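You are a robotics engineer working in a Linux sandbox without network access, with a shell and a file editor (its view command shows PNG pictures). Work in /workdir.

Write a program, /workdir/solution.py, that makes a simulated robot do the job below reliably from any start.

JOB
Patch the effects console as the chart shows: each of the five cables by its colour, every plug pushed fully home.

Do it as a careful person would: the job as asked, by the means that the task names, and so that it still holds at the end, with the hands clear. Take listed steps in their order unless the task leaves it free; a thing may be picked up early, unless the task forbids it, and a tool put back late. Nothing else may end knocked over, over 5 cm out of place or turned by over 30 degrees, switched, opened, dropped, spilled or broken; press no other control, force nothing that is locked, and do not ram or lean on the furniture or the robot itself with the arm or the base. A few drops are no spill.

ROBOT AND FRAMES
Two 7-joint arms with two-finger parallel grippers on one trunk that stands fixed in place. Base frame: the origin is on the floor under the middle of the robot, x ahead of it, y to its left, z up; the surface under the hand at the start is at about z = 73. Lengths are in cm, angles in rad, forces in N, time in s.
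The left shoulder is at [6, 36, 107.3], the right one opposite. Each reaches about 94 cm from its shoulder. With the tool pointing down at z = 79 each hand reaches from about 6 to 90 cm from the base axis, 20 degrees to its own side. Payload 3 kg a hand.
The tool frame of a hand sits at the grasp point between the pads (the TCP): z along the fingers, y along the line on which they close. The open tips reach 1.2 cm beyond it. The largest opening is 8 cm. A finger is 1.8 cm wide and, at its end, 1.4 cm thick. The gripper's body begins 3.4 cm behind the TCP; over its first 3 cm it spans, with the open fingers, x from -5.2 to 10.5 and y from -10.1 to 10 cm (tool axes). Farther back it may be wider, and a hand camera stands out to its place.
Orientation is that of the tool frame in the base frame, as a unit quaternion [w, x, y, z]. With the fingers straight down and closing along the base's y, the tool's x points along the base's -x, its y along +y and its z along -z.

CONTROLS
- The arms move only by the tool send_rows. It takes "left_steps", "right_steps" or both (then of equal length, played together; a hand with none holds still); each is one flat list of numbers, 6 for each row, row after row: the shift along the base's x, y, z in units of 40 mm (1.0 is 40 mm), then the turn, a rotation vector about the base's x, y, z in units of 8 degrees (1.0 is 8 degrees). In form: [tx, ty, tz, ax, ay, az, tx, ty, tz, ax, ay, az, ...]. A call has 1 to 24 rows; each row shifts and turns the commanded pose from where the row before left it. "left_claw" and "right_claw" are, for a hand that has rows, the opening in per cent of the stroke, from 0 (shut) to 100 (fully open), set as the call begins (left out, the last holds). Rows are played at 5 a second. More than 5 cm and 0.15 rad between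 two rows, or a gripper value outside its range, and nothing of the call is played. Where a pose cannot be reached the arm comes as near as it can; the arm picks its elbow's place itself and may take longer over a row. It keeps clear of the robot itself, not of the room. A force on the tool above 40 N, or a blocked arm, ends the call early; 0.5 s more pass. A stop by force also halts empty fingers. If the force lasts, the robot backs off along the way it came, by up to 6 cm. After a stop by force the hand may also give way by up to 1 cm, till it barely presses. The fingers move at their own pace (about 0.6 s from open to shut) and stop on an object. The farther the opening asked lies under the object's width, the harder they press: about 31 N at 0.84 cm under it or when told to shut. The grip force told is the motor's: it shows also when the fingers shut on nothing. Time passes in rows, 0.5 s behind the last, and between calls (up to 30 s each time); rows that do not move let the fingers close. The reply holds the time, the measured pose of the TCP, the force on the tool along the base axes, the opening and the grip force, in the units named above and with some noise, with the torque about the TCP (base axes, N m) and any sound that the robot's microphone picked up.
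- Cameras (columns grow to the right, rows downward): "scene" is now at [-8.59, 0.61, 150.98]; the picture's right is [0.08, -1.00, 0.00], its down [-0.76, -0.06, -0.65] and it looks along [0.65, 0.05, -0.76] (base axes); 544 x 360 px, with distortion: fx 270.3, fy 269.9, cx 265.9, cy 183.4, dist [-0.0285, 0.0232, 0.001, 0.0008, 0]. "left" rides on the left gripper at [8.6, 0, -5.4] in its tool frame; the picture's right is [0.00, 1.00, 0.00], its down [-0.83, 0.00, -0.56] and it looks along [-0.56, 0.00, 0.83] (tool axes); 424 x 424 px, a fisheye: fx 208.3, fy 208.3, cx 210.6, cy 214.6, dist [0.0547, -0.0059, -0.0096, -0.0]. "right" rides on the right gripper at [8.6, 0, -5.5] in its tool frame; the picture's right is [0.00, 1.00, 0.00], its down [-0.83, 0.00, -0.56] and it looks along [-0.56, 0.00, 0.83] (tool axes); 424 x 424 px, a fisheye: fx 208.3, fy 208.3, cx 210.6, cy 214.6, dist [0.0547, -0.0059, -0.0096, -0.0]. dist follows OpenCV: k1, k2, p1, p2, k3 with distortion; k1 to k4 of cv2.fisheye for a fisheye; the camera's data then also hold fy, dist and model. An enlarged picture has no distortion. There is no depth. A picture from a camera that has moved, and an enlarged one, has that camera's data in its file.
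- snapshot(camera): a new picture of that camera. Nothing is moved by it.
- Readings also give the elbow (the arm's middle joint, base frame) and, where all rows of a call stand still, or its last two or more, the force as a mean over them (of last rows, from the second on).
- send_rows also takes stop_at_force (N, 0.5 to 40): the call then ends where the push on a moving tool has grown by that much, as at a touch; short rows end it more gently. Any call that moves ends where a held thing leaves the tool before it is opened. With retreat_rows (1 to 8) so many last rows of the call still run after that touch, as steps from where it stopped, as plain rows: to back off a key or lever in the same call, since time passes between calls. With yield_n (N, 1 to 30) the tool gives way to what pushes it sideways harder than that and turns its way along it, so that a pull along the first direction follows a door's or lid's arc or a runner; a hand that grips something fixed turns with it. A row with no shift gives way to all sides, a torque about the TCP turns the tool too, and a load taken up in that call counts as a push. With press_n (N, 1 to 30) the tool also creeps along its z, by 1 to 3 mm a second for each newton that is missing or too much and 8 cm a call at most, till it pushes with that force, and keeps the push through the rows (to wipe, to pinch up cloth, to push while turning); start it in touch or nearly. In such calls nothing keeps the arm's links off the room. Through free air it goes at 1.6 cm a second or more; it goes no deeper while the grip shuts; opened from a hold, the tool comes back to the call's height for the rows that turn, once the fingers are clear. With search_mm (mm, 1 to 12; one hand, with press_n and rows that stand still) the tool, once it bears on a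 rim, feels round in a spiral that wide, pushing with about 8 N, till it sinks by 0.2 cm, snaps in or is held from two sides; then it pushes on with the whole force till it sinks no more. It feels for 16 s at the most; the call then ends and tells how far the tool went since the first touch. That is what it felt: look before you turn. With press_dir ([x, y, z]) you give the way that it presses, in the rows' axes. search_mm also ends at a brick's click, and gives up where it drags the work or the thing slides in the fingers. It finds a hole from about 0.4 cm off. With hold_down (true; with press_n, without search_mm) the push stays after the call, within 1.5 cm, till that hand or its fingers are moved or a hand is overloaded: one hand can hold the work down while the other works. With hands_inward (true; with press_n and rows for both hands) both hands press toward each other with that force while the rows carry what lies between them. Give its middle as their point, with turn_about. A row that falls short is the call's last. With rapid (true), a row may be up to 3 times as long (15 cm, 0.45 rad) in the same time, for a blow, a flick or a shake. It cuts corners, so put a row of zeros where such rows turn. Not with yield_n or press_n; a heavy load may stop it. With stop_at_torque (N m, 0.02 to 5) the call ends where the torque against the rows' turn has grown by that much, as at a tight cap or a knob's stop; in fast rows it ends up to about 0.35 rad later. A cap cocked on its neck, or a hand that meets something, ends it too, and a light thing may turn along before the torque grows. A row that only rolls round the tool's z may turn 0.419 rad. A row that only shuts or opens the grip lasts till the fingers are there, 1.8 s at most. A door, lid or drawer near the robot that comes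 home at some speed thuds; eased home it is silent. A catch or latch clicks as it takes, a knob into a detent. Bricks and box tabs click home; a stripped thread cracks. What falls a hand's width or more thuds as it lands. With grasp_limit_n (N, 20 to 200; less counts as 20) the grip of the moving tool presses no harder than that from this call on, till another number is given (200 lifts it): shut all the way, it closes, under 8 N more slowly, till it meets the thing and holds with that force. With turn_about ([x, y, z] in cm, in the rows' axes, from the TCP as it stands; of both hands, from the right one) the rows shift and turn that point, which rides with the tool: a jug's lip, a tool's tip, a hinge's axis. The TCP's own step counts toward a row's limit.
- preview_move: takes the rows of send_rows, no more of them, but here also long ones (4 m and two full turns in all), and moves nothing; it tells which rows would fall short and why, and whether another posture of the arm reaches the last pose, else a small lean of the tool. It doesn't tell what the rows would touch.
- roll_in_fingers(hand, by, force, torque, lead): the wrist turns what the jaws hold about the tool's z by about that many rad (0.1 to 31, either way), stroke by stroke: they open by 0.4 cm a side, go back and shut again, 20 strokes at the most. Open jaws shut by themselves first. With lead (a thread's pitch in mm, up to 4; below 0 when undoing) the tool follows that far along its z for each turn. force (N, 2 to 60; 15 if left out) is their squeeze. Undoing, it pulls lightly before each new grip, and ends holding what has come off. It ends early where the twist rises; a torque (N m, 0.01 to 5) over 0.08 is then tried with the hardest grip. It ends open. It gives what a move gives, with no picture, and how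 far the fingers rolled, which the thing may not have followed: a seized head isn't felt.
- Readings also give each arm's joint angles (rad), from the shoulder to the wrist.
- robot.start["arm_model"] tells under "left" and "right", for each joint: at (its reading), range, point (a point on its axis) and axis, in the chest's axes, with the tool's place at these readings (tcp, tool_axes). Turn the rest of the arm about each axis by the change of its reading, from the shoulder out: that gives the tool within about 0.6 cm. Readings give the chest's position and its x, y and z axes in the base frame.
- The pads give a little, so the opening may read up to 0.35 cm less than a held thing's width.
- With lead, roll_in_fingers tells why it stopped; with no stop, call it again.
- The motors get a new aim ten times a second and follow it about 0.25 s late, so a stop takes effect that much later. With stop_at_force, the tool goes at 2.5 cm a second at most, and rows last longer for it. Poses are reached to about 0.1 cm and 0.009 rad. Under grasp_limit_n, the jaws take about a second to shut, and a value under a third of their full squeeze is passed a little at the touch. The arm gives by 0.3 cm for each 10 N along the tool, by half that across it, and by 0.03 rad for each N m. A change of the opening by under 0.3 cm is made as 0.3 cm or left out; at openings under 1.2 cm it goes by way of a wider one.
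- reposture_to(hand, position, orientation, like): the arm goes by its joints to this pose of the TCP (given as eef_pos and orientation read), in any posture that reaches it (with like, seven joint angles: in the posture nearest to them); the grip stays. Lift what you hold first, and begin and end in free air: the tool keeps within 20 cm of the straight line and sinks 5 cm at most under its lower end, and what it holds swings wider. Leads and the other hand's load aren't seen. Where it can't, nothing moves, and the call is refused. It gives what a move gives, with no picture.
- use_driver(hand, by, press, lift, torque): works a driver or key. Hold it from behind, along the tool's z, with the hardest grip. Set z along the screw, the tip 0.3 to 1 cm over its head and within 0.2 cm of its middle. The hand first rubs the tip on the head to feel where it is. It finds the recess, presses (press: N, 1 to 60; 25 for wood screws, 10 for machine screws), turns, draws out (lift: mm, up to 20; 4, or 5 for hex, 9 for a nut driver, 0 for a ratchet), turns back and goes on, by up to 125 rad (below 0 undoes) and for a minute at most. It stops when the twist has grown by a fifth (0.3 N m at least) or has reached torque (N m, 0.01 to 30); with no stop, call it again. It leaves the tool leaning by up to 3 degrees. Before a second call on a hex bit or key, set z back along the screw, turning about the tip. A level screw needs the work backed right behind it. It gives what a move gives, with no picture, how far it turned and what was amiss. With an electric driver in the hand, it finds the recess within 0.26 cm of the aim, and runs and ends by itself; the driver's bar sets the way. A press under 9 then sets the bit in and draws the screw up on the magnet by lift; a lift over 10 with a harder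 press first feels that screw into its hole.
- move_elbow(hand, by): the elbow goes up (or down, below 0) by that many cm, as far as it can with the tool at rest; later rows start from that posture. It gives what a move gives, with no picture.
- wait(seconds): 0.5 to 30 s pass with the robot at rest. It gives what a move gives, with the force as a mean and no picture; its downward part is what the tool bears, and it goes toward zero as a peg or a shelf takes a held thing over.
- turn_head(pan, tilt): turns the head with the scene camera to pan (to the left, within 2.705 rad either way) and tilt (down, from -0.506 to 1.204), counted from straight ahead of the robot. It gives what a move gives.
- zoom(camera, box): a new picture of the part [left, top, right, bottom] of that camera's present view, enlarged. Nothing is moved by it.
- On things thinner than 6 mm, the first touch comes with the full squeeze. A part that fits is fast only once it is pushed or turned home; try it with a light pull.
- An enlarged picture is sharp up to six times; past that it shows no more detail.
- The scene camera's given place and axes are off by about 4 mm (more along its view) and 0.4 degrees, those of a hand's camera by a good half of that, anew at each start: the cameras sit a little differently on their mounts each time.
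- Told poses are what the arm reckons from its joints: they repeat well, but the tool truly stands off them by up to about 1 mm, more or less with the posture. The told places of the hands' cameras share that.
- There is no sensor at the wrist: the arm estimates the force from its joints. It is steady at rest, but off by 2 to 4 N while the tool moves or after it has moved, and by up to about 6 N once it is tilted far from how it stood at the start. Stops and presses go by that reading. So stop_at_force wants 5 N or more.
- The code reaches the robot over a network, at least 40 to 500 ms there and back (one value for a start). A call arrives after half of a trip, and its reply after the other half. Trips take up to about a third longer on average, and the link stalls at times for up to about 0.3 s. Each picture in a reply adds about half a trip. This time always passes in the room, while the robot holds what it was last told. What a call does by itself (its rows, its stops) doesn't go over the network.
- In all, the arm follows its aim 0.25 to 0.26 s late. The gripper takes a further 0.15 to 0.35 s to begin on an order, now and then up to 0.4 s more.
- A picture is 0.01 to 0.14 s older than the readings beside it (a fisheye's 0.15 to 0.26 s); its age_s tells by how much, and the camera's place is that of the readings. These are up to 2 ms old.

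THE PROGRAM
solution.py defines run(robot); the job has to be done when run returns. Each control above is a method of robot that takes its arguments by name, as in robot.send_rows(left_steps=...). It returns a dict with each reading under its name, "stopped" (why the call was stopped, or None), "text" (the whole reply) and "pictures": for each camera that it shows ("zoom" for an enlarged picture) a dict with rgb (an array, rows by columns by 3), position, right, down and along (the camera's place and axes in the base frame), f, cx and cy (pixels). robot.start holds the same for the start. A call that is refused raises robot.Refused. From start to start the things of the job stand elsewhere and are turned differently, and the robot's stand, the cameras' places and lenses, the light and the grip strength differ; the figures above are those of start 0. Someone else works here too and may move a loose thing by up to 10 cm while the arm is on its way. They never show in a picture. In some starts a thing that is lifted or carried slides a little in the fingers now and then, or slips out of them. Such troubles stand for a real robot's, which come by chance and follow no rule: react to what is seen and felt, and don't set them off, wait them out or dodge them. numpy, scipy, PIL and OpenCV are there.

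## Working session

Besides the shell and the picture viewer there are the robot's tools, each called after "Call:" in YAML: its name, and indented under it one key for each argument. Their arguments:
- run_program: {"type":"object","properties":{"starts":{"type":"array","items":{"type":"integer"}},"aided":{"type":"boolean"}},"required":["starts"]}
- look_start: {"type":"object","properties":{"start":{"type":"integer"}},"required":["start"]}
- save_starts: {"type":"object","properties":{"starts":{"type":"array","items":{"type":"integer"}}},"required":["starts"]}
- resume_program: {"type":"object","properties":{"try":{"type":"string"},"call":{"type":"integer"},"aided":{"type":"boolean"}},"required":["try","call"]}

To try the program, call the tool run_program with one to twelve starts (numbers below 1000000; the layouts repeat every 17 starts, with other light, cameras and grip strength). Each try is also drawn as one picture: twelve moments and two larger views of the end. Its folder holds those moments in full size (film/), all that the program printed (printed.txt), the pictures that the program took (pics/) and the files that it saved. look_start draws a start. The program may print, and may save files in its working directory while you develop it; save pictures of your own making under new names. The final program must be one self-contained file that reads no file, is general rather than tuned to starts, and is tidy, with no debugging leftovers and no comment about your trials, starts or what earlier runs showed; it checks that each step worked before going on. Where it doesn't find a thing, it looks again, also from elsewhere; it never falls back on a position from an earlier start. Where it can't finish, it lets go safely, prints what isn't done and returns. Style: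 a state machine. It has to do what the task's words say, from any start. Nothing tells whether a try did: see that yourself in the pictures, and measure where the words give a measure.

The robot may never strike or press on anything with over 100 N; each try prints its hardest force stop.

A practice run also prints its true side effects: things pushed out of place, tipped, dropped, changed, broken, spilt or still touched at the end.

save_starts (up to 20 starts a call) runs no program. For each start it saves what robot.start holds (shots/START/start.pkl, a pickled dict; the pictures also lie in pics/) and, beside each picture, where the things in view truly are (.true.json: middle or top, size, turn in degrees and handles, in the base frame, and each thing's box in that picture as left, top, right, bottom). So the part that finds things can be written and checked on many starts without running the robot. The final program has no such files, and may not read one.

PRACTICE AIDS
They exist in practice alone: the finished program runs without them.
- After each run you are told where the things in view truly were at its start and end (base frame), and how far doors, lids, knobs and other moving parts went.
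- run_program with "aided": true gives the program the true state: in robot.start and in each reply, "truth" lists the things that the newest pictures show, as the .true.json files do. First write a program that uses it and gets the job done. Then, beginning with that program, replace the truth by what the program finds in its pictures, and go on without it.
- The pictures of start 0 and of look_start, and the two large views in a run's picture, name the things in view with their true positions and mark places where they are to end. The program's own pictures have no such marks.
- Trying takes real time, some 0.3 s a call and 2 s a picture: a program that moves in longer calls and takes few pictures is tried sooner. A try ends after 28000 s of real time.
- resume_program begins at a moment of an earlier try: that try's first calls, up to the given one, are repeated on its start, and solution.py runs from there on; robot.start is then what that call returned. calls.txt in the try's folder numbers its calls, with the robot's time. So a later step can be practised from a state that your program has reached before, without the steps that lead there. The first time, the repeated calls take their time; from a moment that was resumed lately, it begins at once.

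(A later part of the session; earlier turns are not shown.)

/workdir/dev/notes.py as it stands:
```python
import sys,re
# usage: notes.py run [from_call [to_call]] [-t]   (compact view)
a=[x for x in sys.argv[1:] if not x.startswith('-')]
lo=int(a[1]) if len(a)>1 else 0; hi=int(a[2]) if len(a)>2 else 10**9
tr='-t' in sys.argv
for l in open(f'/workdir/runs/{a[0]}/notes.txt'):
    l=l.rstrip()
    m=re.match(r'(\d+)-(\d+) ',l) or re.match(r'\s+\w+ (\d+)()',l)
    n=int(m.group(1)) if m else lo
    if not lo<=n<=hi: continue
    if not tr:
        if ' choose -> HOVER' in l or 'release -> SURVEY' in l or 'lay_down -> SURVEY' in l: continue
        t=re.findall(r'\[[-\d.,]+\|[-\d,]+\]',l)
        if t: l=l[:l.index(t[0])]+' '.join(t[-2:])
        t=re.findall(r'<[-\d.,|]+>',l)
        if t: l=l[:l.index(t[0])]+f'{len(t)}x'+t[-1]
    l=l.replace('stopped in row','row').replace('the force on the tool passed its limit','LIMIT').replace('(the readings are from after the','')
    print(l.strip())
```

View /tmp/m.png

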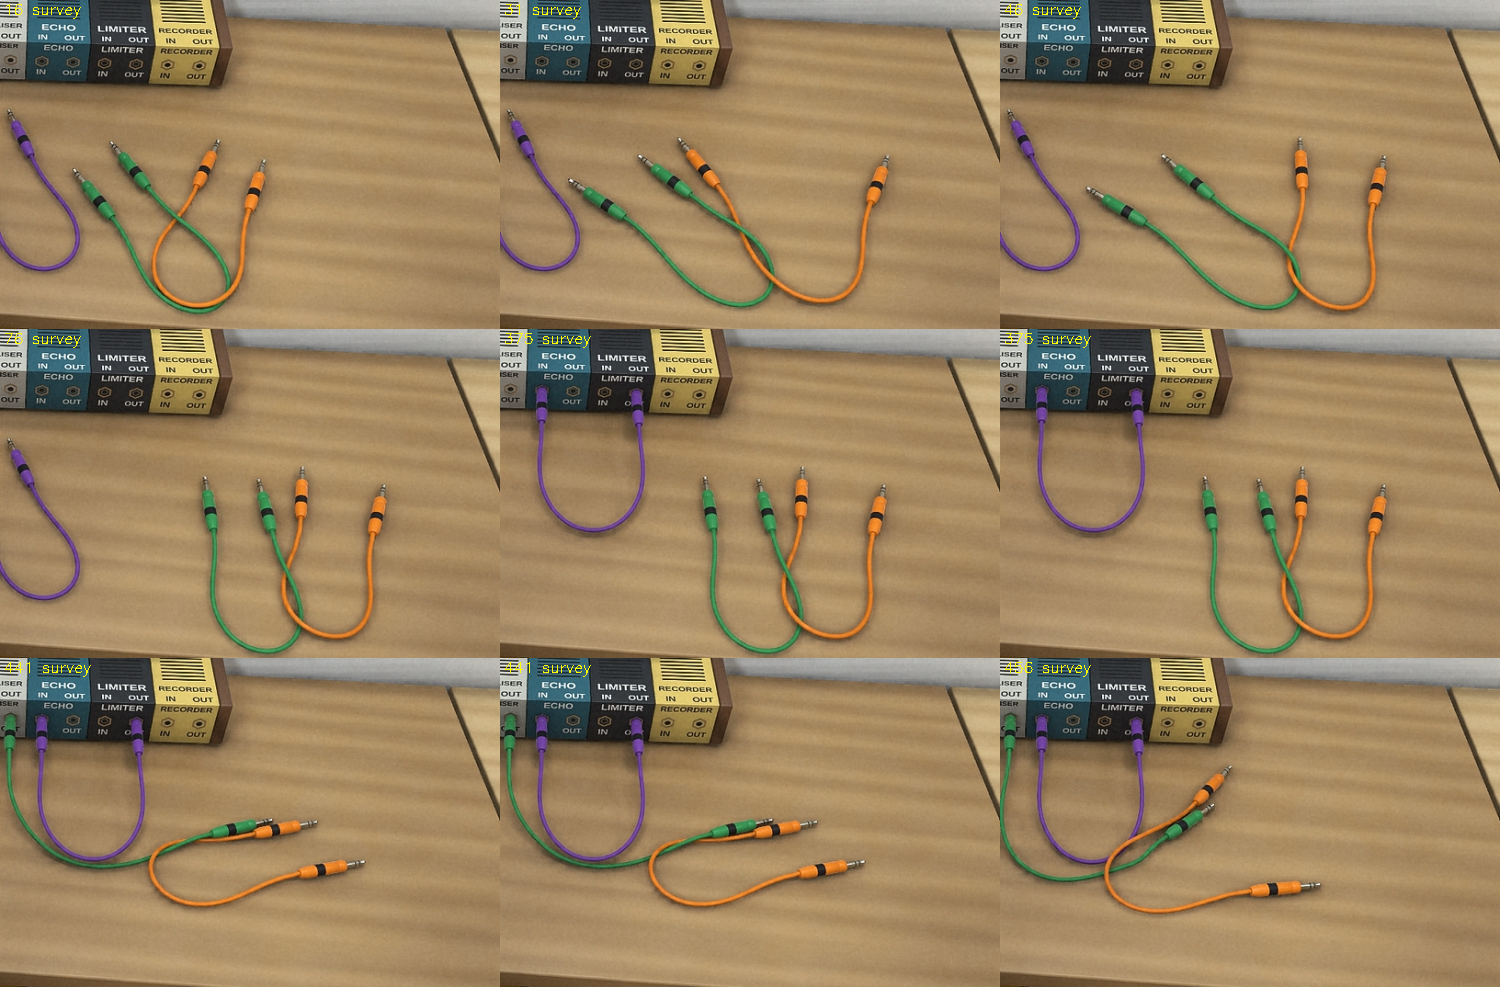

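```bash
cd /workdir; python dev/notes.py 017_start10 | cut -c1-230 | grep -E "survey|choose|hover|search|stop|give|behind|press" | head -62 | sed -e 's/con \[[^]]*\] [-0-9.]* seats//' 
```

```text
14-16 t27 survey -> CHOOSE   | r(-12,8,5,0.80) r(-6,8,6,0.79) o(29,6,-20,0.78) o(35,8,-19,0.77) g(13,9,-0,0.79) g(19,9,1,0.79) p(-0,15,19,0.81) p(5,13,19,0.81) w(-26,12,-33,0.85) w(-21,15,-33,0.87)
17-18 t32 hover -> GRASP orange u35 -> [41.5, 12.0] right at [35.1, 8.31] head -20 tilt 10 open 2.9 behind 1.3
27-31 t64 survey -> CHOOSE   | r(-12,8,5,0.80) r(-6,8,6,0.80) o(31,8,7,0.81) o(42,11,-11,0.82) g(13,9,0,0.79) g(19,9,1,0.79) p(-0,15,20,0.82) p(5,13,20,0.81) w(-26,12,-33,0.86) w(-21,15,-33,0.87)
32-33 t69 hover -> GRASP orange u31 -> [35.0, 12.0] right at [31.07, 8.19] head 7 tilt 10 open 2.9 behind 1.3
42-45 t100 survey -> CHOOSE   | r(-12,8,6,0.80) r(-6,8,6,0.80) o(35,12,-2,0.82) o(42,11,-7,0.81) g(13,9,1,0.78) g(19,9,1,0.79) p(-0,15,20,0.82) p(5,13,20,0.81) w(-26,12,-33,0.86) w(-21,15,-33,0.87)
46-47 t105 hover -> GRASP green u19 -> [28.5, 12.0] right at [18.53, 9.07] head 0 tilt 10 open 2.9 behind 1.3
56-59 t138 survey -> CHOOSE   | r(-12,8,5,0.80) r(-6,8,6,0.80) o(35,12,-1,0.83) o(42,11,-7,0.81) g(14,10,20,0.82) g(29,11,-12,0.82) p(-0,15,20,0.82) p(5,13,20,0.80) w(-26,12,-33,0.85) w(-21,15,-33,0.87)
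60-61 t144 hover -> GRASP green u14 -> [22.0, 12.0] right at [14.14, 10.01] head 22 tilt 10 open 2.9 behind 1.3
70-74 t177 survey -> CHOOSE   | r(-12,8,5,0.80) r(-6,8,6,0.79) o(35,12,-2,0.82) o(42,11,-7,0.81) g(22,12,-1,0.80) g(29,11,-6,0.83) p(-0,15,20,0.82) p(5,13,19,0.80) w(-26,12,-33,0.86) w(-21,15,-33,0.87)
75-76 t183 hover -> GRASP purple u5 -> 9 right at [5.19, 13.47] head 20 tilt 10 open 2.9 behind 1.3
132-135 t282 survey -> CHOOSE  9:-0.02 | r(-12,8,5,0.79) r(-6,8,5,0.79) o(35,12,-2,0.83) o(42,11,-7,0.81) g(22,12,-1,0.80) g(29,11,-6,0.82) p(-0,15,55,0.84) w(-26,12,-33,0.86) w(-21,15,-33,0.86)
136-137 t288 hover -> GRASP purple u-0 -> 6 right at [-0.31, 14.52] head 55 tilt 10 open 2.9 behind 1.3
stop 141 row 5 (right hand): the held thing left the tool; the commanded pose is now the measured one [0.2, -1.1, -0.1] [0.8, 2.2, -1.4]
144-147 t311 survey -> CHOOSE  9:-0.02 | r(-12,8,5,0.79) r(-6,8,5,0.79) o(35,12,-2,0.83) o(42,11,-7,0.81) g(22,12,-1,0.80) g(29,11,-7,0.83) p(-1,14,57,0.83) w(-26,12,-33,0.85) w(-21,15,-33,0.85)
148-149 t317 hover -> GRASP purple u-1 -> 6 right at [-1.06, 13.44] head 57 tilt 10 open 2.9 behind 0.9 DRAW
214-218 t432 survey -> CHOOSE  6:-0.02 9:0.01 | r(-12,8,6,0.79) r(-6,8,5,0.81) o(35,12,-2,0.82) o(42,11,-7,0.81) g(22,12,-2,0.81) g(29,11,-7,0.82) w(-26,12,-33,0.86) w(-21,15,-32,0.85)
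219-220 t437 hover -> GRASP white u-26 -> [-36.5, 12.0] left at [-26.35, 12.28] head -32 tilt 10 open 2.9 behind 1.3
229-233 t470 survey -> CHOOSE  6:-0.02 9:0.01 | r(-12,8,6,0.79) r(-6,8,6,0.81) o(35,12,-2,0.82) o(42,11,-7,0.82) g(22,12,-2,0.81) g(29,11,-7,0.83) w(-36,11,-0,0.85) w(-21,15,-33,0.87)
234-235 t474 hover -> GRASP white u-21 -> [-30.0, 14.68] left at [-21.7, 16.22] head 148 tilt 10 open 2.9 behind 1.3
stop 243 row 9 (left hand): the force on the tool changed by as much as was asked; the commanded pose now li [0.4, -0.2, 0.6] [-1.9, 0.1, -2.4]
246-250 t517 survey -> CHOOSE  6:-0.02 9:-0.02 | r(-12,8,6,0.79) r(-6,8,6,0.81) o(35,12,-2,0.83) o(42,11,-7,0.81) g(22,12,-2,0.80) g(29,11,-7,0.83) w(-30,15,-55,0.75) w(-29,17,173,0.87)
251-252 t522 hover -> GRASP red u-12 -> 0 left at [-11.93, 9.74] head 5 tilt 10 open 2.9 behind 2.1
324-327 t646 survey -> CHOOSE  0:-0.11 6:-0.02 9:0.01 | r(-8,8,-34,0.84) o(35,12,-2,0.83) o(42,11,-7,0.81) g(22,12,-2,0.80) g(29,11,-7,0.82) w(-31,16,135,0.79) w(-29,17,173,0.87)
328-329 t652 hover -> GRASP red u-8 -> 3 left at [-7.61, 8.6] head -34 tilt 18 open 2.9 behind 1.3
390-394 t759 survey -> CHOOSE  0:-0.11 3:0.01 6:-0.02 9:-0.02 | o(35,12,-2,0.82) o(42,11,-7,0.81) g(22,12,-1,0.80) g(29,11,-7,0.83) w(-30,15,-56,0.75) w(-29,17,174,0.86)
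395-396 t764 hover -> GRASP green u22 -> 5 right at [22.18, 11.95] head -2 tilt 10 open 2.9 behind 1.3
453-457 t874 survey -> CHOOSE  0:-0.11 3:0.01 5:0.01 6:-0.05 9:-0.02 | o(35,12,-2,0.83) o(42,11,-7,0.81) g(19,15,-67,0.88) w(-30,15,-54,0.74) w(-29,17,173,0.86)
458-459 t880 hover -> GRASP green u19 -> 8 right at [18.75, 14.81] head -68 tilt 10 open 2.9 behind 1.3
520-524 t990 survey -> CHOOSE  0:-0.11 3:0.01 5:0.01 6:-0.02 8:-0.05 9:0.01 | o(35,12,-2,0.83) o(42,12,-8,0.81) w(-30,15,-56,0.75) w(-29,17,174,0.86)
525-527 t999 hover -> SURVEY
528-532 t1008 survey -> CHOOSE  0:-0.11 3:0.01 5:0.01 6:-0.02 8:-0.02 9:0.01 | o(35,12,-1,0.83) o(42,12,-8,0.81) w(-30,15,-56,0.75) w(-29,17,174,0.85)
533-535 t1017 hover -> GRASP white u-29 -> 4 left at [-29.67, 17.73] head 16 tilt 10 open 3.2 behind 2.5
stop 538 row 8 (left hand): the force on the tool changed by as much as was asked; the commanded pose now li [0.6, 1.0, -1.4] [-0.7, -0.4, -1.9]
541-545 t1044 survey -> SEARCH  0:-0.11 3:0.01 5:0.01 6:-0.05 8:-0.05 9:0.01 | o(35,12,-1,0.83) o(42,12,-7,0.81) w(-31,15,135,0.80)
546-557 t1066 search -> CHOOSE  0:-0.11 3:0.01 5:0.01 6:-0.05 8:-0.05 9:0.01 | o(35,12,-1,0.83) o(42,12,-7,0.81) w(-31,15,135,0.80)
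558-559 t1070 hover -> GRASP orange u35 -> 7 right at [35.14, 12.02] head -2 tilt 10 open 2.9 behind 1.3
629-633 t1200 survey -> SEARCH  0:-0.11 3:0.01 5:0.01 6:-0.02 7:-0.05 8:-0.05 9:0.01 | o(27,16,-71,0.83) w(-31,15,135,0.81)
634-645 t1222 search -> CHOOSE  0:-0.11 3:0.01 5:0.01 6:-0.02 7:-0.05 8:-0.05 9:0.01 | o(27,16,-71,0.83) w(-31,15,135,0.81)
646-647 t1226 hover -> GRASP orange u27 -> 10 right at [27.08, 16.03] head -72 tilt 10 open 2.9 behind 1.3
703-706 t1327 survey -> SEARCH  0:-0.11 3:0.01 5:0.01 6:-0.02 7:-0.02 8:-0.02 9:0.01 10:-0.02 | w(-31,15,135,0.81)
707-718 t1351 search -> CHOOSE  0:-0.11 3:0.01 5:0.01 6:-0.02 7:-0.02 8:-0.02 9:0.01 10:-0.02 | w(-31,15,135,0.81)
719-720 t1357 hover -> GRASP white u-31 -> [-31.0, 14.0] left at [-32.02, 15.68] head 100 tilt 10 open 4.5 behind 0.9
729-733 t1393 survey -> CHOOSE  0:-0.11 3:0.01 5:0.01 6:-0.02 7:-0.02 8:-0.05 9:0.01 10:-0.02 | w(-38,14,52,0.82) w(-32,11,0,0.86)
734-735 t1397 hover -> SURVEY
736-739 t1400 survey -> CHOOSE  0:-0.11 3:0.01 5:0.01 6:-0.02 7:-0.02 8:-0.02 9:0.01 10:-0.02 | w(-38,14,51,0.81) w(-32,11,0,0.86)
740-741 t1405 hover -> SURVEY
742-745 t1408 survey -> CHOOSE  0:-0.11 3:0.01 5:0.01 6:-0.05 7:-0.02 8:-0.02 9:0.01 10:-0.02 | w(-38,14,51,0.81) w(-32,11,0,0.86)
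746-747 t1412 hover -> SURVEY
748-751 t1416 survey -> CHOOSE  0:-0.11 3:0.01 5:0.01 6:-0.02 7:-0.02 8:-0.02 9:0.01 10:-0.02 | w(-38,14,51,0.82) w(-32,11,0,0.86)
752-753 t1420 hover -> SURVEY
754-757 t1424 survey -> CHOOSE  0:-0.11 3:0.01 5:0.01 6:-0.02 7:-0.02 8:-0.05 9:0.01 10:-0.02 | w(-38,14,52,0.81) w(-32,11,1,0.86)
758-759 t1428 hover -> SURVEY
760-763 t1431 survey -> CHOOSE  0:-0.11 3:0.01 5:0.01 6:-0.02 7:-0.02 8:-0.02 9:0.01 10:-0.02 | w(-38,14,51,0.82) w(-32,11,0,0.86)
764-765 t1436 hover -> SURVEY
766-769 t1440 survey -> CHOOSE  0:-0.11 3:0.01 5:0.01 6:-0.02 7:-0.02 8:-0.02 9:0.01 10:-0.02 | w(-38,14,51,0.81) w(-32,11,0,0.86)
770-771 t1444 hover -> GRASP white u-32 -> [-24.0, 14.0] left at [-31.84, 12.65] head 2 tilt 10 open 2.9 behind 2.5
780-784 t1477 survey -> CHOOSE  0:-0.11 3:0.01 5:0.01 6:-0.02 7:-0.02 8:-0.02 9:0.01 10:-0.02 | w(-33,16,49,0.83) w(-27,13,-1,0.86)
785-786 t1481 hover -> SURVEY
787-790 t1484 survey -> CHOOSE  0:-0.11 3:0.01 5:0.01 6:-0.02 7:-0.02 8:-0.05 9:0.01 10:-0.02 | w(-33,16,49,0.83) w(-27,13,-1,0.85)
791-792 t1489 hover -> SURVEY
793-796 t1492 survey -> CHOOSE  0:-0.11 3:0.01 5:0.01 6:-0.02 7:-0.02 8:-0.02 9:0.01 10:-0.02 | w(-33,16,49,0.84) w(-27,13,-1,0.85)
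797-798 t1496 hover -> SURVEY
```

```bash
cd /workdir; python dev/runlog.py 017_start10 3 480 232 235 249 732 735 783 786; python dev/notes.py 017_start10 780 | cut -c1-200 | grep -vE "hover -> SURVEY|survey -> CHOOSE" | sed -e 's/con \[[^]]*\] [-0-9.]* seats//' | head -40
```

```text
809-810 t1512 hover -> GRASP white u-27 -> 4 left at [-26.59, 14.87] head -1 tilt 10 open 2.9 behind 2.5
811-814 t1522 grasp -> CHECK_GRIP width 1.25
815-815 t1522 check_grip -> CARRY
816-818 t1532 carry -> BRACE target [0.14, 0.03, -0.29, 0.08] (np.int64(9), 9)
819-835 t1561 brace -> ENTER helper [16.0, -2.34] [0.2, -3.0, 27.5] 13x<81.67|0,27>
held 837 white [-0.33, -0.42, -0.2] pitch 0.0 yaw -0.5 | hex [-0.02, 0.11, 0.63]
836-851 t1583 enter -> ENTER  [-1.58,0.05,0.01|6,3,-2] [-2.71,0.05,0.15|0,0,0]
held 853 white [-0.36, -0.43, -0.21] pitch 0.0 yaw -0.5 | hex [-0.02, 0.13, 0.61]
852-866 t1603 enter -> PUSH  [-1.15,0.04,0.11|11,-0,-1] [-1.10,0.04,0.09|12,0,0]
heard 877 snap
867-878 t1620 push -> RELEASE helper [16.0, -2.34] [0.5, -2.8, 27.0] [-0.14,0.02,0.04|16,-1,-0] [-0.13,0.01,0.07|8,2,-3]
1087-1086 t1961 choose -> GIVE_UP
1087-1086 t1961 give_up -> DONE
```

View /tmp/m.png

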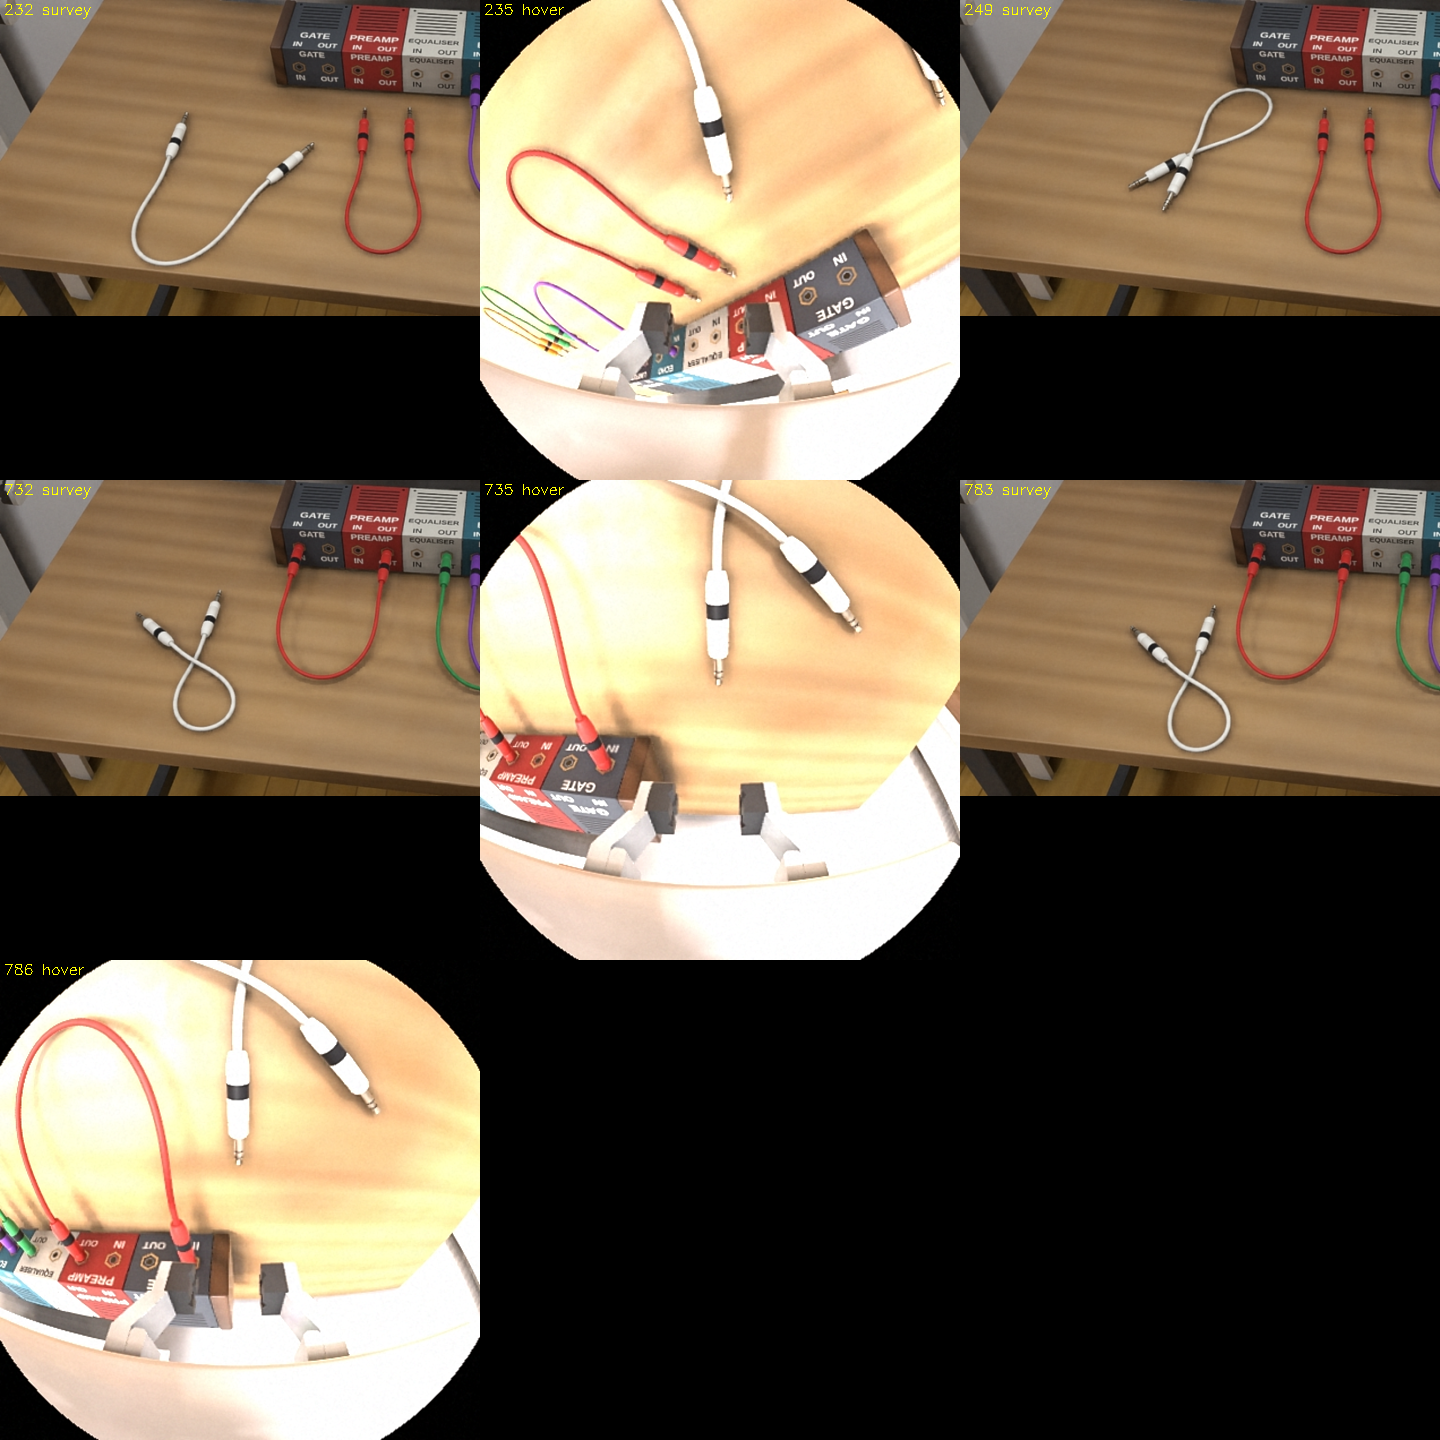

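```bash
cd /workdir; python dev/notes.py 017_start8 200 | cut -c1-210 | sed -e 's/con \[[^]]*\] [-0-9.]* seats//' | head -64
```

```text
heard 214 snap
206-215 t409 push -> RELEASE helper [-19.93, -2.27] [2.6, 1.1, 27.6] [0.00,-0.10,0.04|11,0,-0] [0.00,-0.09,0.03|4,-1,-2]
220-224 t432 survey -> CHOOSE  6:0.01 9:-0.02 | r(-13,19,11,0.85) r(-7,18,12,0.85) o(36,12,-2,0.83) o(42,11,-6,0.83) g(22,14,-1,0.83) g(29,12,-3,0.82) w(-32,9,-25,0.84) w(-27,12,-25,0
225-226 t436 hover -> GRASP white u-32 -> [-36.5, 12.0] left at [-31.9, 9.49] head -24 tilt 10 open 2.9 behind 1.3
227-230 t446 grasp -> LAY_DOWN width 1.26
231-232 t454 lay_down -> RELEASE
235-238 t467 survey -> CHOOSE  6:0.01 9:-0.02 | r(-13,19,11,0.85) r(-7,18,12,0.85) o(36,12,-2,0.83) o(42,11,-7,0.83) g(22,14,-1,0.83) g(29,12,-3,0.82) w(-38,12,-0,0.87) w(-27,12,-22,
239-240 t471 hover -> GRASP white u-27 -> [-30.0, 12.0] left at [-26.45, 12.02] head -22 tilt 10 open 2.9 behind 1.3
241-244 t481 grasp -> LAY_DOWN width 1.26
245-246 t488 lay_down -> RELEASE
249-253 t503 survey -> CHOOSE  6:0.01 9:-0.02 | r(-13,19,11,0.85) r(-7,18,12,0.85) o(36,12,-2,0.83) o(42,11,-6,0.83) g(22,14,-1,0.83) g(29,12,-3,0.82) w(-38,12,-1,0.87) w(-31,12,-0,0.
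254-255 t508 hover -> GRASP red u-13 -> 0 left at [-13.28, 19.04] head 11 tilt 10 open 2.9 behind 1.3
256-259 t517 grasp -> CHECK_GRIP width 1.26
260-260 t517 check_grip -> CARRY
261-263 t525 carry -> BRACE target [-0.13, 0.01, 0.31, 0.4] (np.int64(4), 4)
264-280 t554 brace -> ENTER helper [-0.02, -2.29] [-0.9, -5.4, 26.2] 13x<81.60|-1,26>
held 282 red [-0.33, -0.18, 0.36] pitch 0.4 yaw 0.0 | hex [0.0, 0.09, 0.43]
281-294 t574 enter -> PUSH  [-1.16,-0.01,0.02|6,-1,-1] [-0.90,-0.03,0.01|6,-1,-0]
heard 305 snap
295-306 t590 push -> RELEASE helper [-0.02, -2.29] [-0.5, -5.3, 26.1] [0.04,-0.02,-0.01|17,-0,0] [0.04,-0.02,-0.02|8,1,-2]
311-315 t612 survey -> CHOOSE  0:0.13 6:0.04 9:-0.02 | r(-8,16,-57,0.83) o(36,12,-2,0.83) o(42,11,-6,0.83) g(22,14,-1,0.83) g(29,12,-3,0.82) w(-38,12,-1,0.87) w(-31,12,-0,0.88)
316-317 t618 hover -> GRASP red u-8 -> 3 left at [-8.1, 15.83] head -58 tilt 10 open 2.9 behind 1.3
318-321 t627 grasp -> CHECK_GRIP width 1.26
322-322 t627 check_grip -> CARRY
323-325 t632 carry -> BRACE target [-0.08, 0.02, 0.27, 0.3] (np.int64(7), 7)
326-342 t660 brace -> ENTER helper [12.0, -2.31] [-0.7, -3.7, 27.2] 13x<81.63|-1,27>
held 344 red [-0.46, -0.17, 0.41] pitch 0.4 yaw 0.0 | hex [-0.06, 0.13, 0.45]
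343-358 t684 enter -> ENTER  [-1.55,0.02,-0.05|7,-1,0] [-2.67,-0.05,0.19|-1,-0,1]
held 360 red [-0.08, -0.2, 0.19] pitch 1.1 yaw -0.5 | hex [-0.07, 0.08, 0.48]
359-373 t705 enter -> ENTER  [-1.36,0.06,0.17|9,2,-2] [-1.94,0.08,0.31|-24,8,-10]
stop 374 row 2 (left hand): the force on the tool changed by as much as was asked; the commanded pose now li [-4.1, -2.1, -2.4] [0.4, -0.5, -0.2]
374-374 t706 enter -> EXC
375-374 t706 recover -> LAY_DOWN
stop 377 row 1 (left hand): the force on the tool changed by as much as was asked; the commanded pose now li [-3.4, -2.0, -2.4] [-0.6, -0.5, 2.6]
375-377 t713 lay_down -> EXC
stop 378 row 4 (left hand): the force on the tool changed by as much as was asked; the commanded pose now li [-1.3, 0.4, -1.5] [-0.3, -0.5, 3.5]
378-378 t715 recover -> RELEASE
381-385 t730 survey -> SEARCH  0:0.13 6:0.04 9:-0.02 | o(35,12,-3,0.83) o(42,12,-7,0.83) g(22,14,-2,0.82) g(29,12,-4,0.83) w(-38,11,-2,0.89) w(-31,11,-1,0.86)
386-397 t754 search -> CHOOSE  0:0.13 6:0.04 9:-0.02 | r(-9,2,-0,0.74) o(35,12,-3,0.88) o(42,12,-8,0.90) g(22,14,-2,0.90) g(29,12,-4,0.89) w(-37,11,-1,0.89) w(-31,11,-1,0.87)
398-399 t758 hover -> GRASP red u-9 -> [-9.45, 14.0] left at [-10.38, 7.33] head -0 tilt 10 open 1.9 behind 6.2
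400-402 t765 grasp -> RELEASE width 0.0
405-409 t781 survey -> SEARCH  0:0.13 6:0.04 9:-0.02 | o(35,12,-3,0.83) o(42,12,-7,0.83) g(22,14,-2,0.82) g(29,12,-4,0.84) w(-38,11,-2,0.88) w(-31,11,-1,0.86)
410-421 t805 search -> CHOOSE  0:0.13 6:0.04 9:-0.02 | r(-9,2,0,0.74) o(35,12,-3,0.88) o(42,12,-8,0.88) g(22,14,-2,0.91) g(29,12,-4,0.90) w(-38,11,-1,0.89) w(-31,11,-1,0.87)
422-423 t809 hover -> GRASP red u-9 -> [-9.45, 14.0] left at [-10.39, 9.14] head 1 tilt 10 open 1.9 behind 8.2
424-426 t816 grasp -> RELEASE width 0.0
429-433 t832 survey -> SEARCH  0:0.13 6:0.04 9:-0.02 | o(35,12,-3,0.83) o(42,12,-7,0.83) g(22,14,-2,0.82) g(29,12,-5,0.84) w(-38,11,-2,0.88) w(-31,11,-1,0.85)
434-445 t856 search -> CHOOSE  0:0.13 6:0.04 9:-0.02 | r(-9,2,-1,0.75) o(35,12,-3,0.88) o(42,12,-8,0.89) g(22,14,-2,0.90) g(29,12,-4,0.89) w(-38,11,-1,0.88) w(-31,11,-1,0.86)
446-447 t860 hover -> GRASP red u-9 -> [-9.46, 14.0] left at [-10.3, 11.43] head 3 tilt 10 open 1.9 behind 10.2
448-450 t867 grasp -> RELEASE width 0.0
453-457 t884 survey -> SEARCH  0:0.13 6:0.04 9:-0.02 | o(35,12,-3,0.83) o(42,12,-7,0.83) g(22,14,-2,0.82) g(29,12,-5,0.84) w(-38,11,-2,0.88) w(-31,11,-1,0.85)
458-469 t908 search -> CHOOSE  0:0.13 6:0.04 9:-0.02 | r(-9,2,-0,0.74) o(35,12,-3,0.89) o(41,12,-7,0.89) g(22,14,-2,0.90) g(29,12,-4,0.90) w(-38,11,-1,0.88) w(-31,11,-1,0.86)
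470-471 t912 hover -> GRASP red u-9 -> [-9.49, 14.0] left at [-10.35, 10.45] head 4 tilt 10 open 1.9 behind 9.2
472-474 t919 grasp -> RELEASE width 0.0
477-481 t935 survey -> SEARCH  0:0.13 6:0.04 9:-0.02 | o(35,12,-3,0.83) o(42,12,-7,0.83) g(22,14,-2,0.82) g(29,12,-5,0.84) w(-38,11,-2,0.88) w(-31,11,-1,0.85)
482-493 t958 search -> CHOOSE  0:0.13 6:0.04 9:-0.02 | r(-9,2,-0,0.75) o(35,12,-3,0.88) o(42,12,-8,0.89) g(22,14,-2,0.90) g(29,12,-4,0.90) w(-38,11,-1,0.89) w(-31,11,-1,0.88)
494-495 t962 hover -> GRASP red u-9 -> [-9.47, 14.0] left at [-10.42, 7.45] head 1 tilt 10 open 1.9 behind 6.2
496-498 t970 grasp -> RELEASE width 0.0
501-505 t986 survey -> SEARCH  0:0.13 6:0.04 9:-0.02 | o(35,12,-3,0.83) o(42,12,-7,0.82) g(22,14,-2,0.82) g(29,12,-4,0.84) w(-38,11,-2,0.88) w(-31,11,-1,0.86)
506-517 t1011 search -> CHOOSE  0:0.13 6:0.04 9:-0.02 | r(-9,2,-1,0.77) o(35,12,-3,0.89) o(42,12,-8,0.89) g(22,14,-2,0.90) g(29,12,-4,0.89) w(-38,11,-1,0.88) w(-31,11,-1,0.87)
518-519 t1015 hover -> GRASP red u-9 -> [-9.49, 14.0] left at [-10.43, 8.48] head -0 tilt 10 open 1.9 behind 7.2
520-522 t1022 grasp -> RELEASE width 0.0
525-529 t1038 survey -> SEARCH  0:0.13 6:0.04 9:-0.02 | o(35,12,-3,0.83) o(42,12,-7,0.83) g(22,14,-2,0.82) g(29,12,-5,0.84) w(-38,11,-2,0.88) w(-31,11,-1,0.85)
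530-541 t1061 search -> CHOOSE  0:0.13 6:0.04 9:-0.02 | r(-9,2,-0,0.76) o(35,12,-3,0.88) o(41,12,-7,0.89) g(22,14,-2,0.90) g(29,12,-4,0.89) w(-38,11,-1,0.89) w(-31,11,-1,0.87)
542-543 t1065 hover -> GRASP red u-9 -> [-9.49, 14.0] left at [-10.34, 11.48] head 3 tilt 10 open 1.9 behind 10.2
```

```bash
cd /workdir; grep -E "^(343|359|281)-" runs/017_start8/notes.txt | fold -w 220; echo; grep -hE "enter -> ENTER" runs/017_start*/notes.txt | cut -c1-420 | head -30
```

```text
281-294 t574 enter -> PUSH  [-2.99,-0.05,0.03|-1,0,-2] [-2.73,-0.03,-0.02|1,0,0] [-2.57,-0.01,0.02|0,0,0] [-2.22,-0.05,-0.01|-0,-0,1] [-1.98,-0.04,-0.01|0,-0,1] [-1.75,-0.03,0.03|0,-1,-0] [-1.55,0.01,0.02|3,-1,0] [-1.41,
0.00,0.02|7,-1,1] [-1.37,-0.01,0.02|8,-0,1] [-1.16,-0.01,0.02|6,-1,-1] [-0.90,-0.03,0.01|6,-1,-0]
343-358 t684 enter -> ENTER  [-3.00,0.10,0.04|1,-0,0] [-2.73,0.07,-0.05|0,0,0] [-2.49,0.00,0.00|-1,-0,0] [-2.23,0.03,0.05|-0,1,1] [-1.93,0.04,0.01|-1,-0,1] [-1.78,0.04,-0.04|3,-1,3] [-1.73,0.03,-0.07|8,-2,4] [-1.70,0.03,
-0.07|9,-2,3] [-1.67,0.03,-0.09|11,-2,4] [-1.59,0.02,-0.06|13,-2,3] [-1.58,0.02,-0.06|18,-3,5] [-1.55,0.02,-0.05|7,-1,0] [-2.67,-0.05,0.19|-1,-0,1]
359-373 t705 enter -> ENTER  [-2.99,0.02,0.18|-1,-1,0] [-2.73,0.03,0.18|0,0,0] [-2.51,-0.02,0.16|-0,0,0] [-2.24,-0.00,0.20|-1,0,1] [-2.03,-0.01,0.12|-0,1,-1] [-1.93,-0.00,0.09|4,1,-2] [-1.53,0.01,0.17|1,2,-2] [-1.40,0.03
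,0.17|6,2,-1] [-1.40,0.04,0.17|16,0,2] [-1.36,0.06,0.17|19,-0,2] [-1.36,0.06,0.17|9,2,-2] [-1.94,0.08,0.31|-24,8,-10]

327-341 t708 enter -> ENTER  [-2.95,0.05,-0.00|1,0,1] [-2.79,-0.02,-0.02|-0,0,0] [-2.52,-0.05,-0.00|-1,0,-0] [-2.27,-0.04,-0.01|0,2,1] [-2.00,-0.04,-0.03|-0,2,-1] [-1.89,-0.04,-0.01|4,1,-1] [-1.84,-0.04,-0.01|9,0,1] [-1.80,-0.04,-0.02|11,-0,2] [-1.79,-0.04,-0.01|15,-1,3] [-1.78,-0.03,-0.01|18,-1,4] [-1.77,-0.04,-0.01|8,0,-1] [-2.65,-0.05,0.05|-2,0,-1]
540-550 t946 enter -> ENTER  [-2.99,0.02,-0.02|-2,-1,2] [-2.76,-0.02,0.03|3,-1,2] [-2.54,-0.10,0.09|3,-2,2] [-2.24,-0.08,-0.02|1,-4,0] [-2.17,-0.08,-0.04|6,-5,0] [-2.16,-0.09,-0.04|14,-3,2] [-2.16,-0.09,-0.04|8,-3,1] [-2.73,-0.13,0.00|-3,-0,-0]
551-559 t957 enter -> ENTER  [-3.04,0.06,0.16|-0,2,-2] [-2.75,0.04,0.08|1,0,0] [-2.52,-0.06,0.15|3,-2,0] [-2.50,-0.06,0.13|10,-2,3] [-2.33,-0.07,0.15|-1,-2,-1] [-3.13,-0.07,0.13|-3,-1,-0]
560-569 t970 enter -> ENTER  [-2.97,0.01,-0.10|-1,-2,0] [-2.80,0.04,-0.10|1,1,1] [-2.57,-0.01,-0.12|3,1,1] [-2.28,0.00,-0.08|1,1,1] [-2.26,0.00,-0.08|9,1,4] [-2.26,0.00,-0.08|6,1,3] [-2.90,-0.03,-0.14|-1,2,1]
570-584 t989 enter -> ENTER  [-3.05,0.10,0.03|1,2,0] [-2.78,0.09,0.05|1,-1,-0] [-2.54,0.06,0.06|2,-3,1] [-2.29,0.03,0.02|2,-5,1] [-2.10,0.04,0.02|3,-5,-0] [-2.01,0.01,0.01|10,-5,1] [-2.01,0.01,0.01|13,-5,2] [-1.91,0.01,0.05|14,-3,3] [-1.82,0.01,0.05|16,-3,3] [-1.82,0.01,0.05|18,-4,4] [-1.80,-0.02,0.06|10,-1,-1] [-2.77,-0.12,0.14|0,-3,-0]
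781-795 t1371 enter -> ENTER  [-2.98,-0.05,0.01|1,-2,-0] [-2.68,-0.05,0.00|0,-0,0] [-2.48,-0.03,-0.04|0,1,0] [-2.19,0.02,0.03|0,0,0] [-1.96,-0.02,-0.02|1,1,0] [-1.70,-0.03,0.01|2,1,1] [-1.60,-0.07,0.01|6,1,2] [-1.60,-0.07,0.01|12,2,3] [-1.60,-0.08,0.01|15,3,4] [-1.59,-0.07,0.01|20,2,4] [-1.59,-0.05,0.00|10,-0,1] [-2.68,0.06,0.11|-2,0,1]
796-810 t1390 enter -> ENTER  [-2.99,-0.05,0.12|0,1,1] [-2.73,0.04,0.12|0,-1,-1] [-2.53,0.01,0.18|0,-1,-1] [-2.25,0.03,0.14|-1,-1,-1] [-1.97,-0.00,0.17|-1,-1,-1] [-1.79,0.06,0.08|2,-1,-1] [-1.79,0.04,0.08|8,0,0] [-1.79,0.03,0.08|11,1,1] [-1.79,0.04,0.09|16,0,1] [-1.78,0.04,0.07|19,1,1] [-1.78,0.05,0.04|10,-1,-1] [-2.61,0.08,0.18|-2,-0,0]
278-292 t589 enter -> ENTER  [-3.00,-0.01,-0.01|1,-1,2] [-2.74,0.02,-0.02|-0,1,-0] [-2.50,0.01,-0.01|0,1,-1] [-2.21,0.01,-0.03|0,1,0] [-1.94,0.01,0.00|-1,2,-1] [-1.79,0.02,-0.02|1,1,-1] [-1.68,0.00,0.00|6,1,-1] [-1.59,0.01,-0.02|12,1,1] [-1.58,0.02,-0.01|14,-1,2] [-1.58,0.02,-0.01|17,-1,2] [-1.58,0.01,-0.01|11,1,0] [-2.58,0.02,0.02|0,1,-1]
355-363 t708 enter -> ENTER  [-2.97,-0.00,-0.06|1,-0,-3] [-2.71,-0.03,-0.02|-0,-1,1] [-2.67,-0.01,-0.07|7,-1,3] [-2.67,-0.01,-0.06|14,-2,4] [-2.67,-0.01,-0.05|6,-1,0] [-2.74,-0.02,0.07|-1,-2,2]
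585-599 t1143 enter -> ENTER  [-3.01,0.01,0.04|1,-0,1] [-2.75,-0.01,-0.04|-0,-0,-1] [-2.48,-0.04,-0.02|0,-1,-1] [-2.22,-0.01,-0.02|2,-0,-0] [-1.95,-0.02,-0.05|1,0,-0] [-1.88,-0.05,-0.09|6,1,1] [-1.80,-0.04,-0.09|9,2,2] [-1.76,-0.03,-0.12|11,1,1] [-1.75,-0.04,-0.12|15,2,3] [-1.70,-0.05,-0.13|18,3,2] [-1.70,-0.05,-0.12|8,-0,-0] [-2.65,0.09,-0.04|0,-0,-1]
836-851 t1583 enter -> ENTER  [-3.01,0.07,0.02|0,0,-1] [-2.76,0.03,0.04|-1,0,-0] [-2.56,0.02,-0.01|-0,1,0] [-2.28,0.02,0.05|-0,3,0] [-1.99,0.01,0.02|-1,2,0] [-1.87,0.03,0.01|4,3,1] [-1.79,0.06,0.00|8,1,2] [-1.77,0.05,-0.01|9,2,2] [-1.77,0.07,-0.03|13,-0,3] [-1.76,0.07,-0.02|15,0,2] [-1.75,0.07,-0.02|18,-0,3] [-1.58,0.05,0.01|6,3,-2] [-2.71,0.05,0.15|0,0,0]
77-90 t205 enter -> ENTER  [-2.94,0.02,-0.01|1,1,1] [-2.72,0.03,-0.01|0,-0,-1] [-2.44,0.05,-0.02|2,-1,1] [-2.14,-0.01,-0.03|1,-0,1] [-2.05,0.01,-0.04|5,0,2] [-1.97,0.01,-0.10|8,1,1] [-1.96,0.02,-0.11|10,0,2] [-1.94,0.01,-0.11|13,3,3] [-1.93,0.02,-0.10|18,1,3] [-1.92,0.02,-0.10|8,-0,0] [-2.66,0.05,0.04|-1,0,-1]
418-431 t881 enter -> ENTER  [-3.01,0.01,-0.00|1,0,1] [-2.75,0.05,0.02|-0,-1,-1] [-2.45,0.04,0.04|-1,-1,-1] [-2.22,-0.00,-0.01|0,-1,1] [-1.99,0.02,-0.01|2,-1,1] [-1.89,-0.01,-0.05|10,1,3] [-1.89,-0.00,-0.04|11,0,4] [-1.88,-0.00,-0.04|13,-0,3] [-1.87,-0.01,-0.05|19,2,5] [-1.87,-0.00,-0.04|9,-1,0] [-2.70,0.02,0.07|-3,-1,-1]
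162-177 t349 enter -> ENTER  [-3.01,0.02,0.04|-1,0,-0] [-2.73,0.01,0.02|1,0,0] [-2.55,0.05,0.02|2,0,-0] [-2.26,-0.04,0.04|2,-0,-0] [-2.05,-0.04,-0.00|3,-1,1] [-1.88,-0.02,-0.00|5,-2,0] [-1.79,-0.05,0.02|10,0,1] [-1.77,-0.05,0.01|11,1,2] [-1.74,-0.05,-0.00|14,1,3] [-1.73,-0.04,-0.02|16,1,4] [-1.69,-0.03,-0.02|18,1,3] [-1.69,-0.03,-0.03|9,-1,-0] [-2.65,0.06,0.11|-1,-1,-0]
457-473 t874 enter -> ENTER  [-3.02,0.02,0.07|1,-2,1] [-2.75,0.06,0.01|-0,-0,-1] [-2.50,-0.05,-0.02|-0,-0,-0] [-2.25,0.00,0.01|0,1,-0] [-1.99,0.03,0.00|-1,0,0] [-1.86,0.03,-0.05|5,0,2] [-1.79,0.01,-0.07|10,1,3] [-1.77,0.02,-0.06|13,0,3] [-1.71,-0.02,-0.07|15,2,3] [-1.70,-0.01,-0.07|16,0,2] [-1.52,-0.00,-0.06|13,1,2] [-1.51,-0.00,-0.05|17,0,3] [-1.51,-0.00,-0.05|9,0,1] [-2.59,0.05,0.13|-2,2,-1]
104-121 t248 enter -> ENTER  [-3.00,0.03,0.02|1,2,1] [-2.76,0.00,0.07|-1,0,-0] [-2.50,-0.01,0.07|-2,1,0] [-2.25,-0.01,0.05|-2,1,1] [-1.99,-0.00,0.05|-1,0,1] [-1.88,-0.03,0.04|3,0,1] [-1.76,-0.01,0.03|7,0,2] [-1.71,-0.02,-0.01|12,-1,4] [-1.41,-0.02,-0.00|6,-0,1] [-1.30,-0.02,-0.01|8,0,-0] [-1.19,-0.01,-0.03|11,0,1] [-1.14,-0.00,-0.02|13,0,2] [-1.14,-0.00,-0.01|18,0,3] [-1.14,-0.00,-0.01|7,-0,-2] [-2.59,-0.00,0.13|-1,-
406-421 t732 enter -> ENTER  [-3.01,-0.03,-0.00|-0,-1,1] [-2.77,-0.00,0.01|-0,-0,1] [-2.50,-0.03,0.03|-1,0,-0] [-2.23,0.00,-0.02|-0,-1,-1] [-2.04,0.01,-0.08|-0,-1,-1] [-1.85,0.02,-0.06|3,-1,-1] [-1.76,0.01,-0.07|7,-1,0] [-1.63,-0.04,-0.08|11,0,-0] [-1.60,-0.05,-0.08|13,1,0] [-1.59,-0.05,-0.09|16,1,1] [-1.59,-0.05,-0.09|20,2,2] [-1.59,-0.05,-0.09|10,-2,-0] [-2.58,0.08,-0.02|-1,-1,-1]
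751-758 t1364 enter -> ENTER  [-2.94,-0.03,0.03|-1,0,1] [-2.76,0.06,-0.04|2,1,0] [-2.76,0.06,-0.03|10,1,1] [-2.76,0.06,-0.03|6,1,0] [-2.79,0.06,0.01|1,1,0]
104-119 t256 enter -> ENTER  [-3.07,-0.07,0.03|0,2,-0] [-2.80,-0.02,0.02|1,-3,-0] [-2.49,-0.03,0.05|2,-1,-0] [-2.22,-0.03,0.03|2,-2,1] [-2.02,-0.04,0.06|1,-3,1] [-1.84,-0.02,0.03|5,-4,1] [-1.75,-0.06,0.02|11,-1,1] [-1.65,-0.06,0.03|11,-0,1] [-1.64,-0.06,0.03|14,0,2] [-1.63,-0.06,0.04|17,1,3] [-1.62,-0.06,0.04|20,1,4] [-1.47,-0.05,0.05|6,-2,-1] [-2.88,-0.08,0.23|1,-1,0]
179-192 t378 enter -> ENTER  [-3.00,-0.02,-0.00|1,2,-0] [-2.74,0.02,0.05|-0,-1,0] [-2.52,-0.02,0.03|1,-1,1] [-2.18,-0.05,0.02|1,-1,2] [-1.96,-0.04,-0.02|2,-0,0] [-1.89,-0.06,-0.03|7,1,1] [-1.86,-0.07,-0.03|14,2,4] [-1.84,-0.07,-0.02|16,2,3] [-1.83,-0.06,-0.03|19,3,4] [-1.77,-0.05,-0.03|6,-3,-0] [-2.68,0.14,0.11|-1,-1,0]
343-358 t684 enter -> ENTER  [-3.00,0.10,0.04|1,-0,0] [-2.73,0.07,-0.05|0,0,0] [-2.49,0.00,0.00|-1,-0,0] [-2.23,0.03,0.05|-0,1,1] [-1.93,0.04,0.01|-1,-0,1] [-1.78,0.04,-0.04|3,-1,3] [-1.73,0.03,-0.07|8,-2,4] [-1.70,0.03,-0.07|9,-2,3] [-1.67,0.03,-0.09|11,-2,4] [-1.59,0.02,-0.06|13,-2,3] [-1.58,0.02,-0.06|18,-3,5] [-1.55,0.02,-0.05|7,-1,0] [-2.67,-0.05,0.19|-1,-0,1]
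359-373 t705 enter -> ENTER  [-2.99,0.02,0.18|-1,-1,0] [-2.73,0.03,0.18|0,0,0] [-2.51,-0.02,0.16|-0,0,0] [-2.24,-0.00,0.20|-1,0,1] [-2.03,-0.01,0.12|-0,1,-1] [-1.93,-0.00,0.09|4,1,-2] [-1.53,0.01,0.17|1,2,-2] [-1.40,0.03,0.17|6,2,-1] [-1.40,0.04,0.17|16,0,2] [-1.36,0.06,0.17|19,-0,2] [-1.36,0.06,0.17|9,2,-2] [-1.94,0.08,0.31|-24,8,-10]
```

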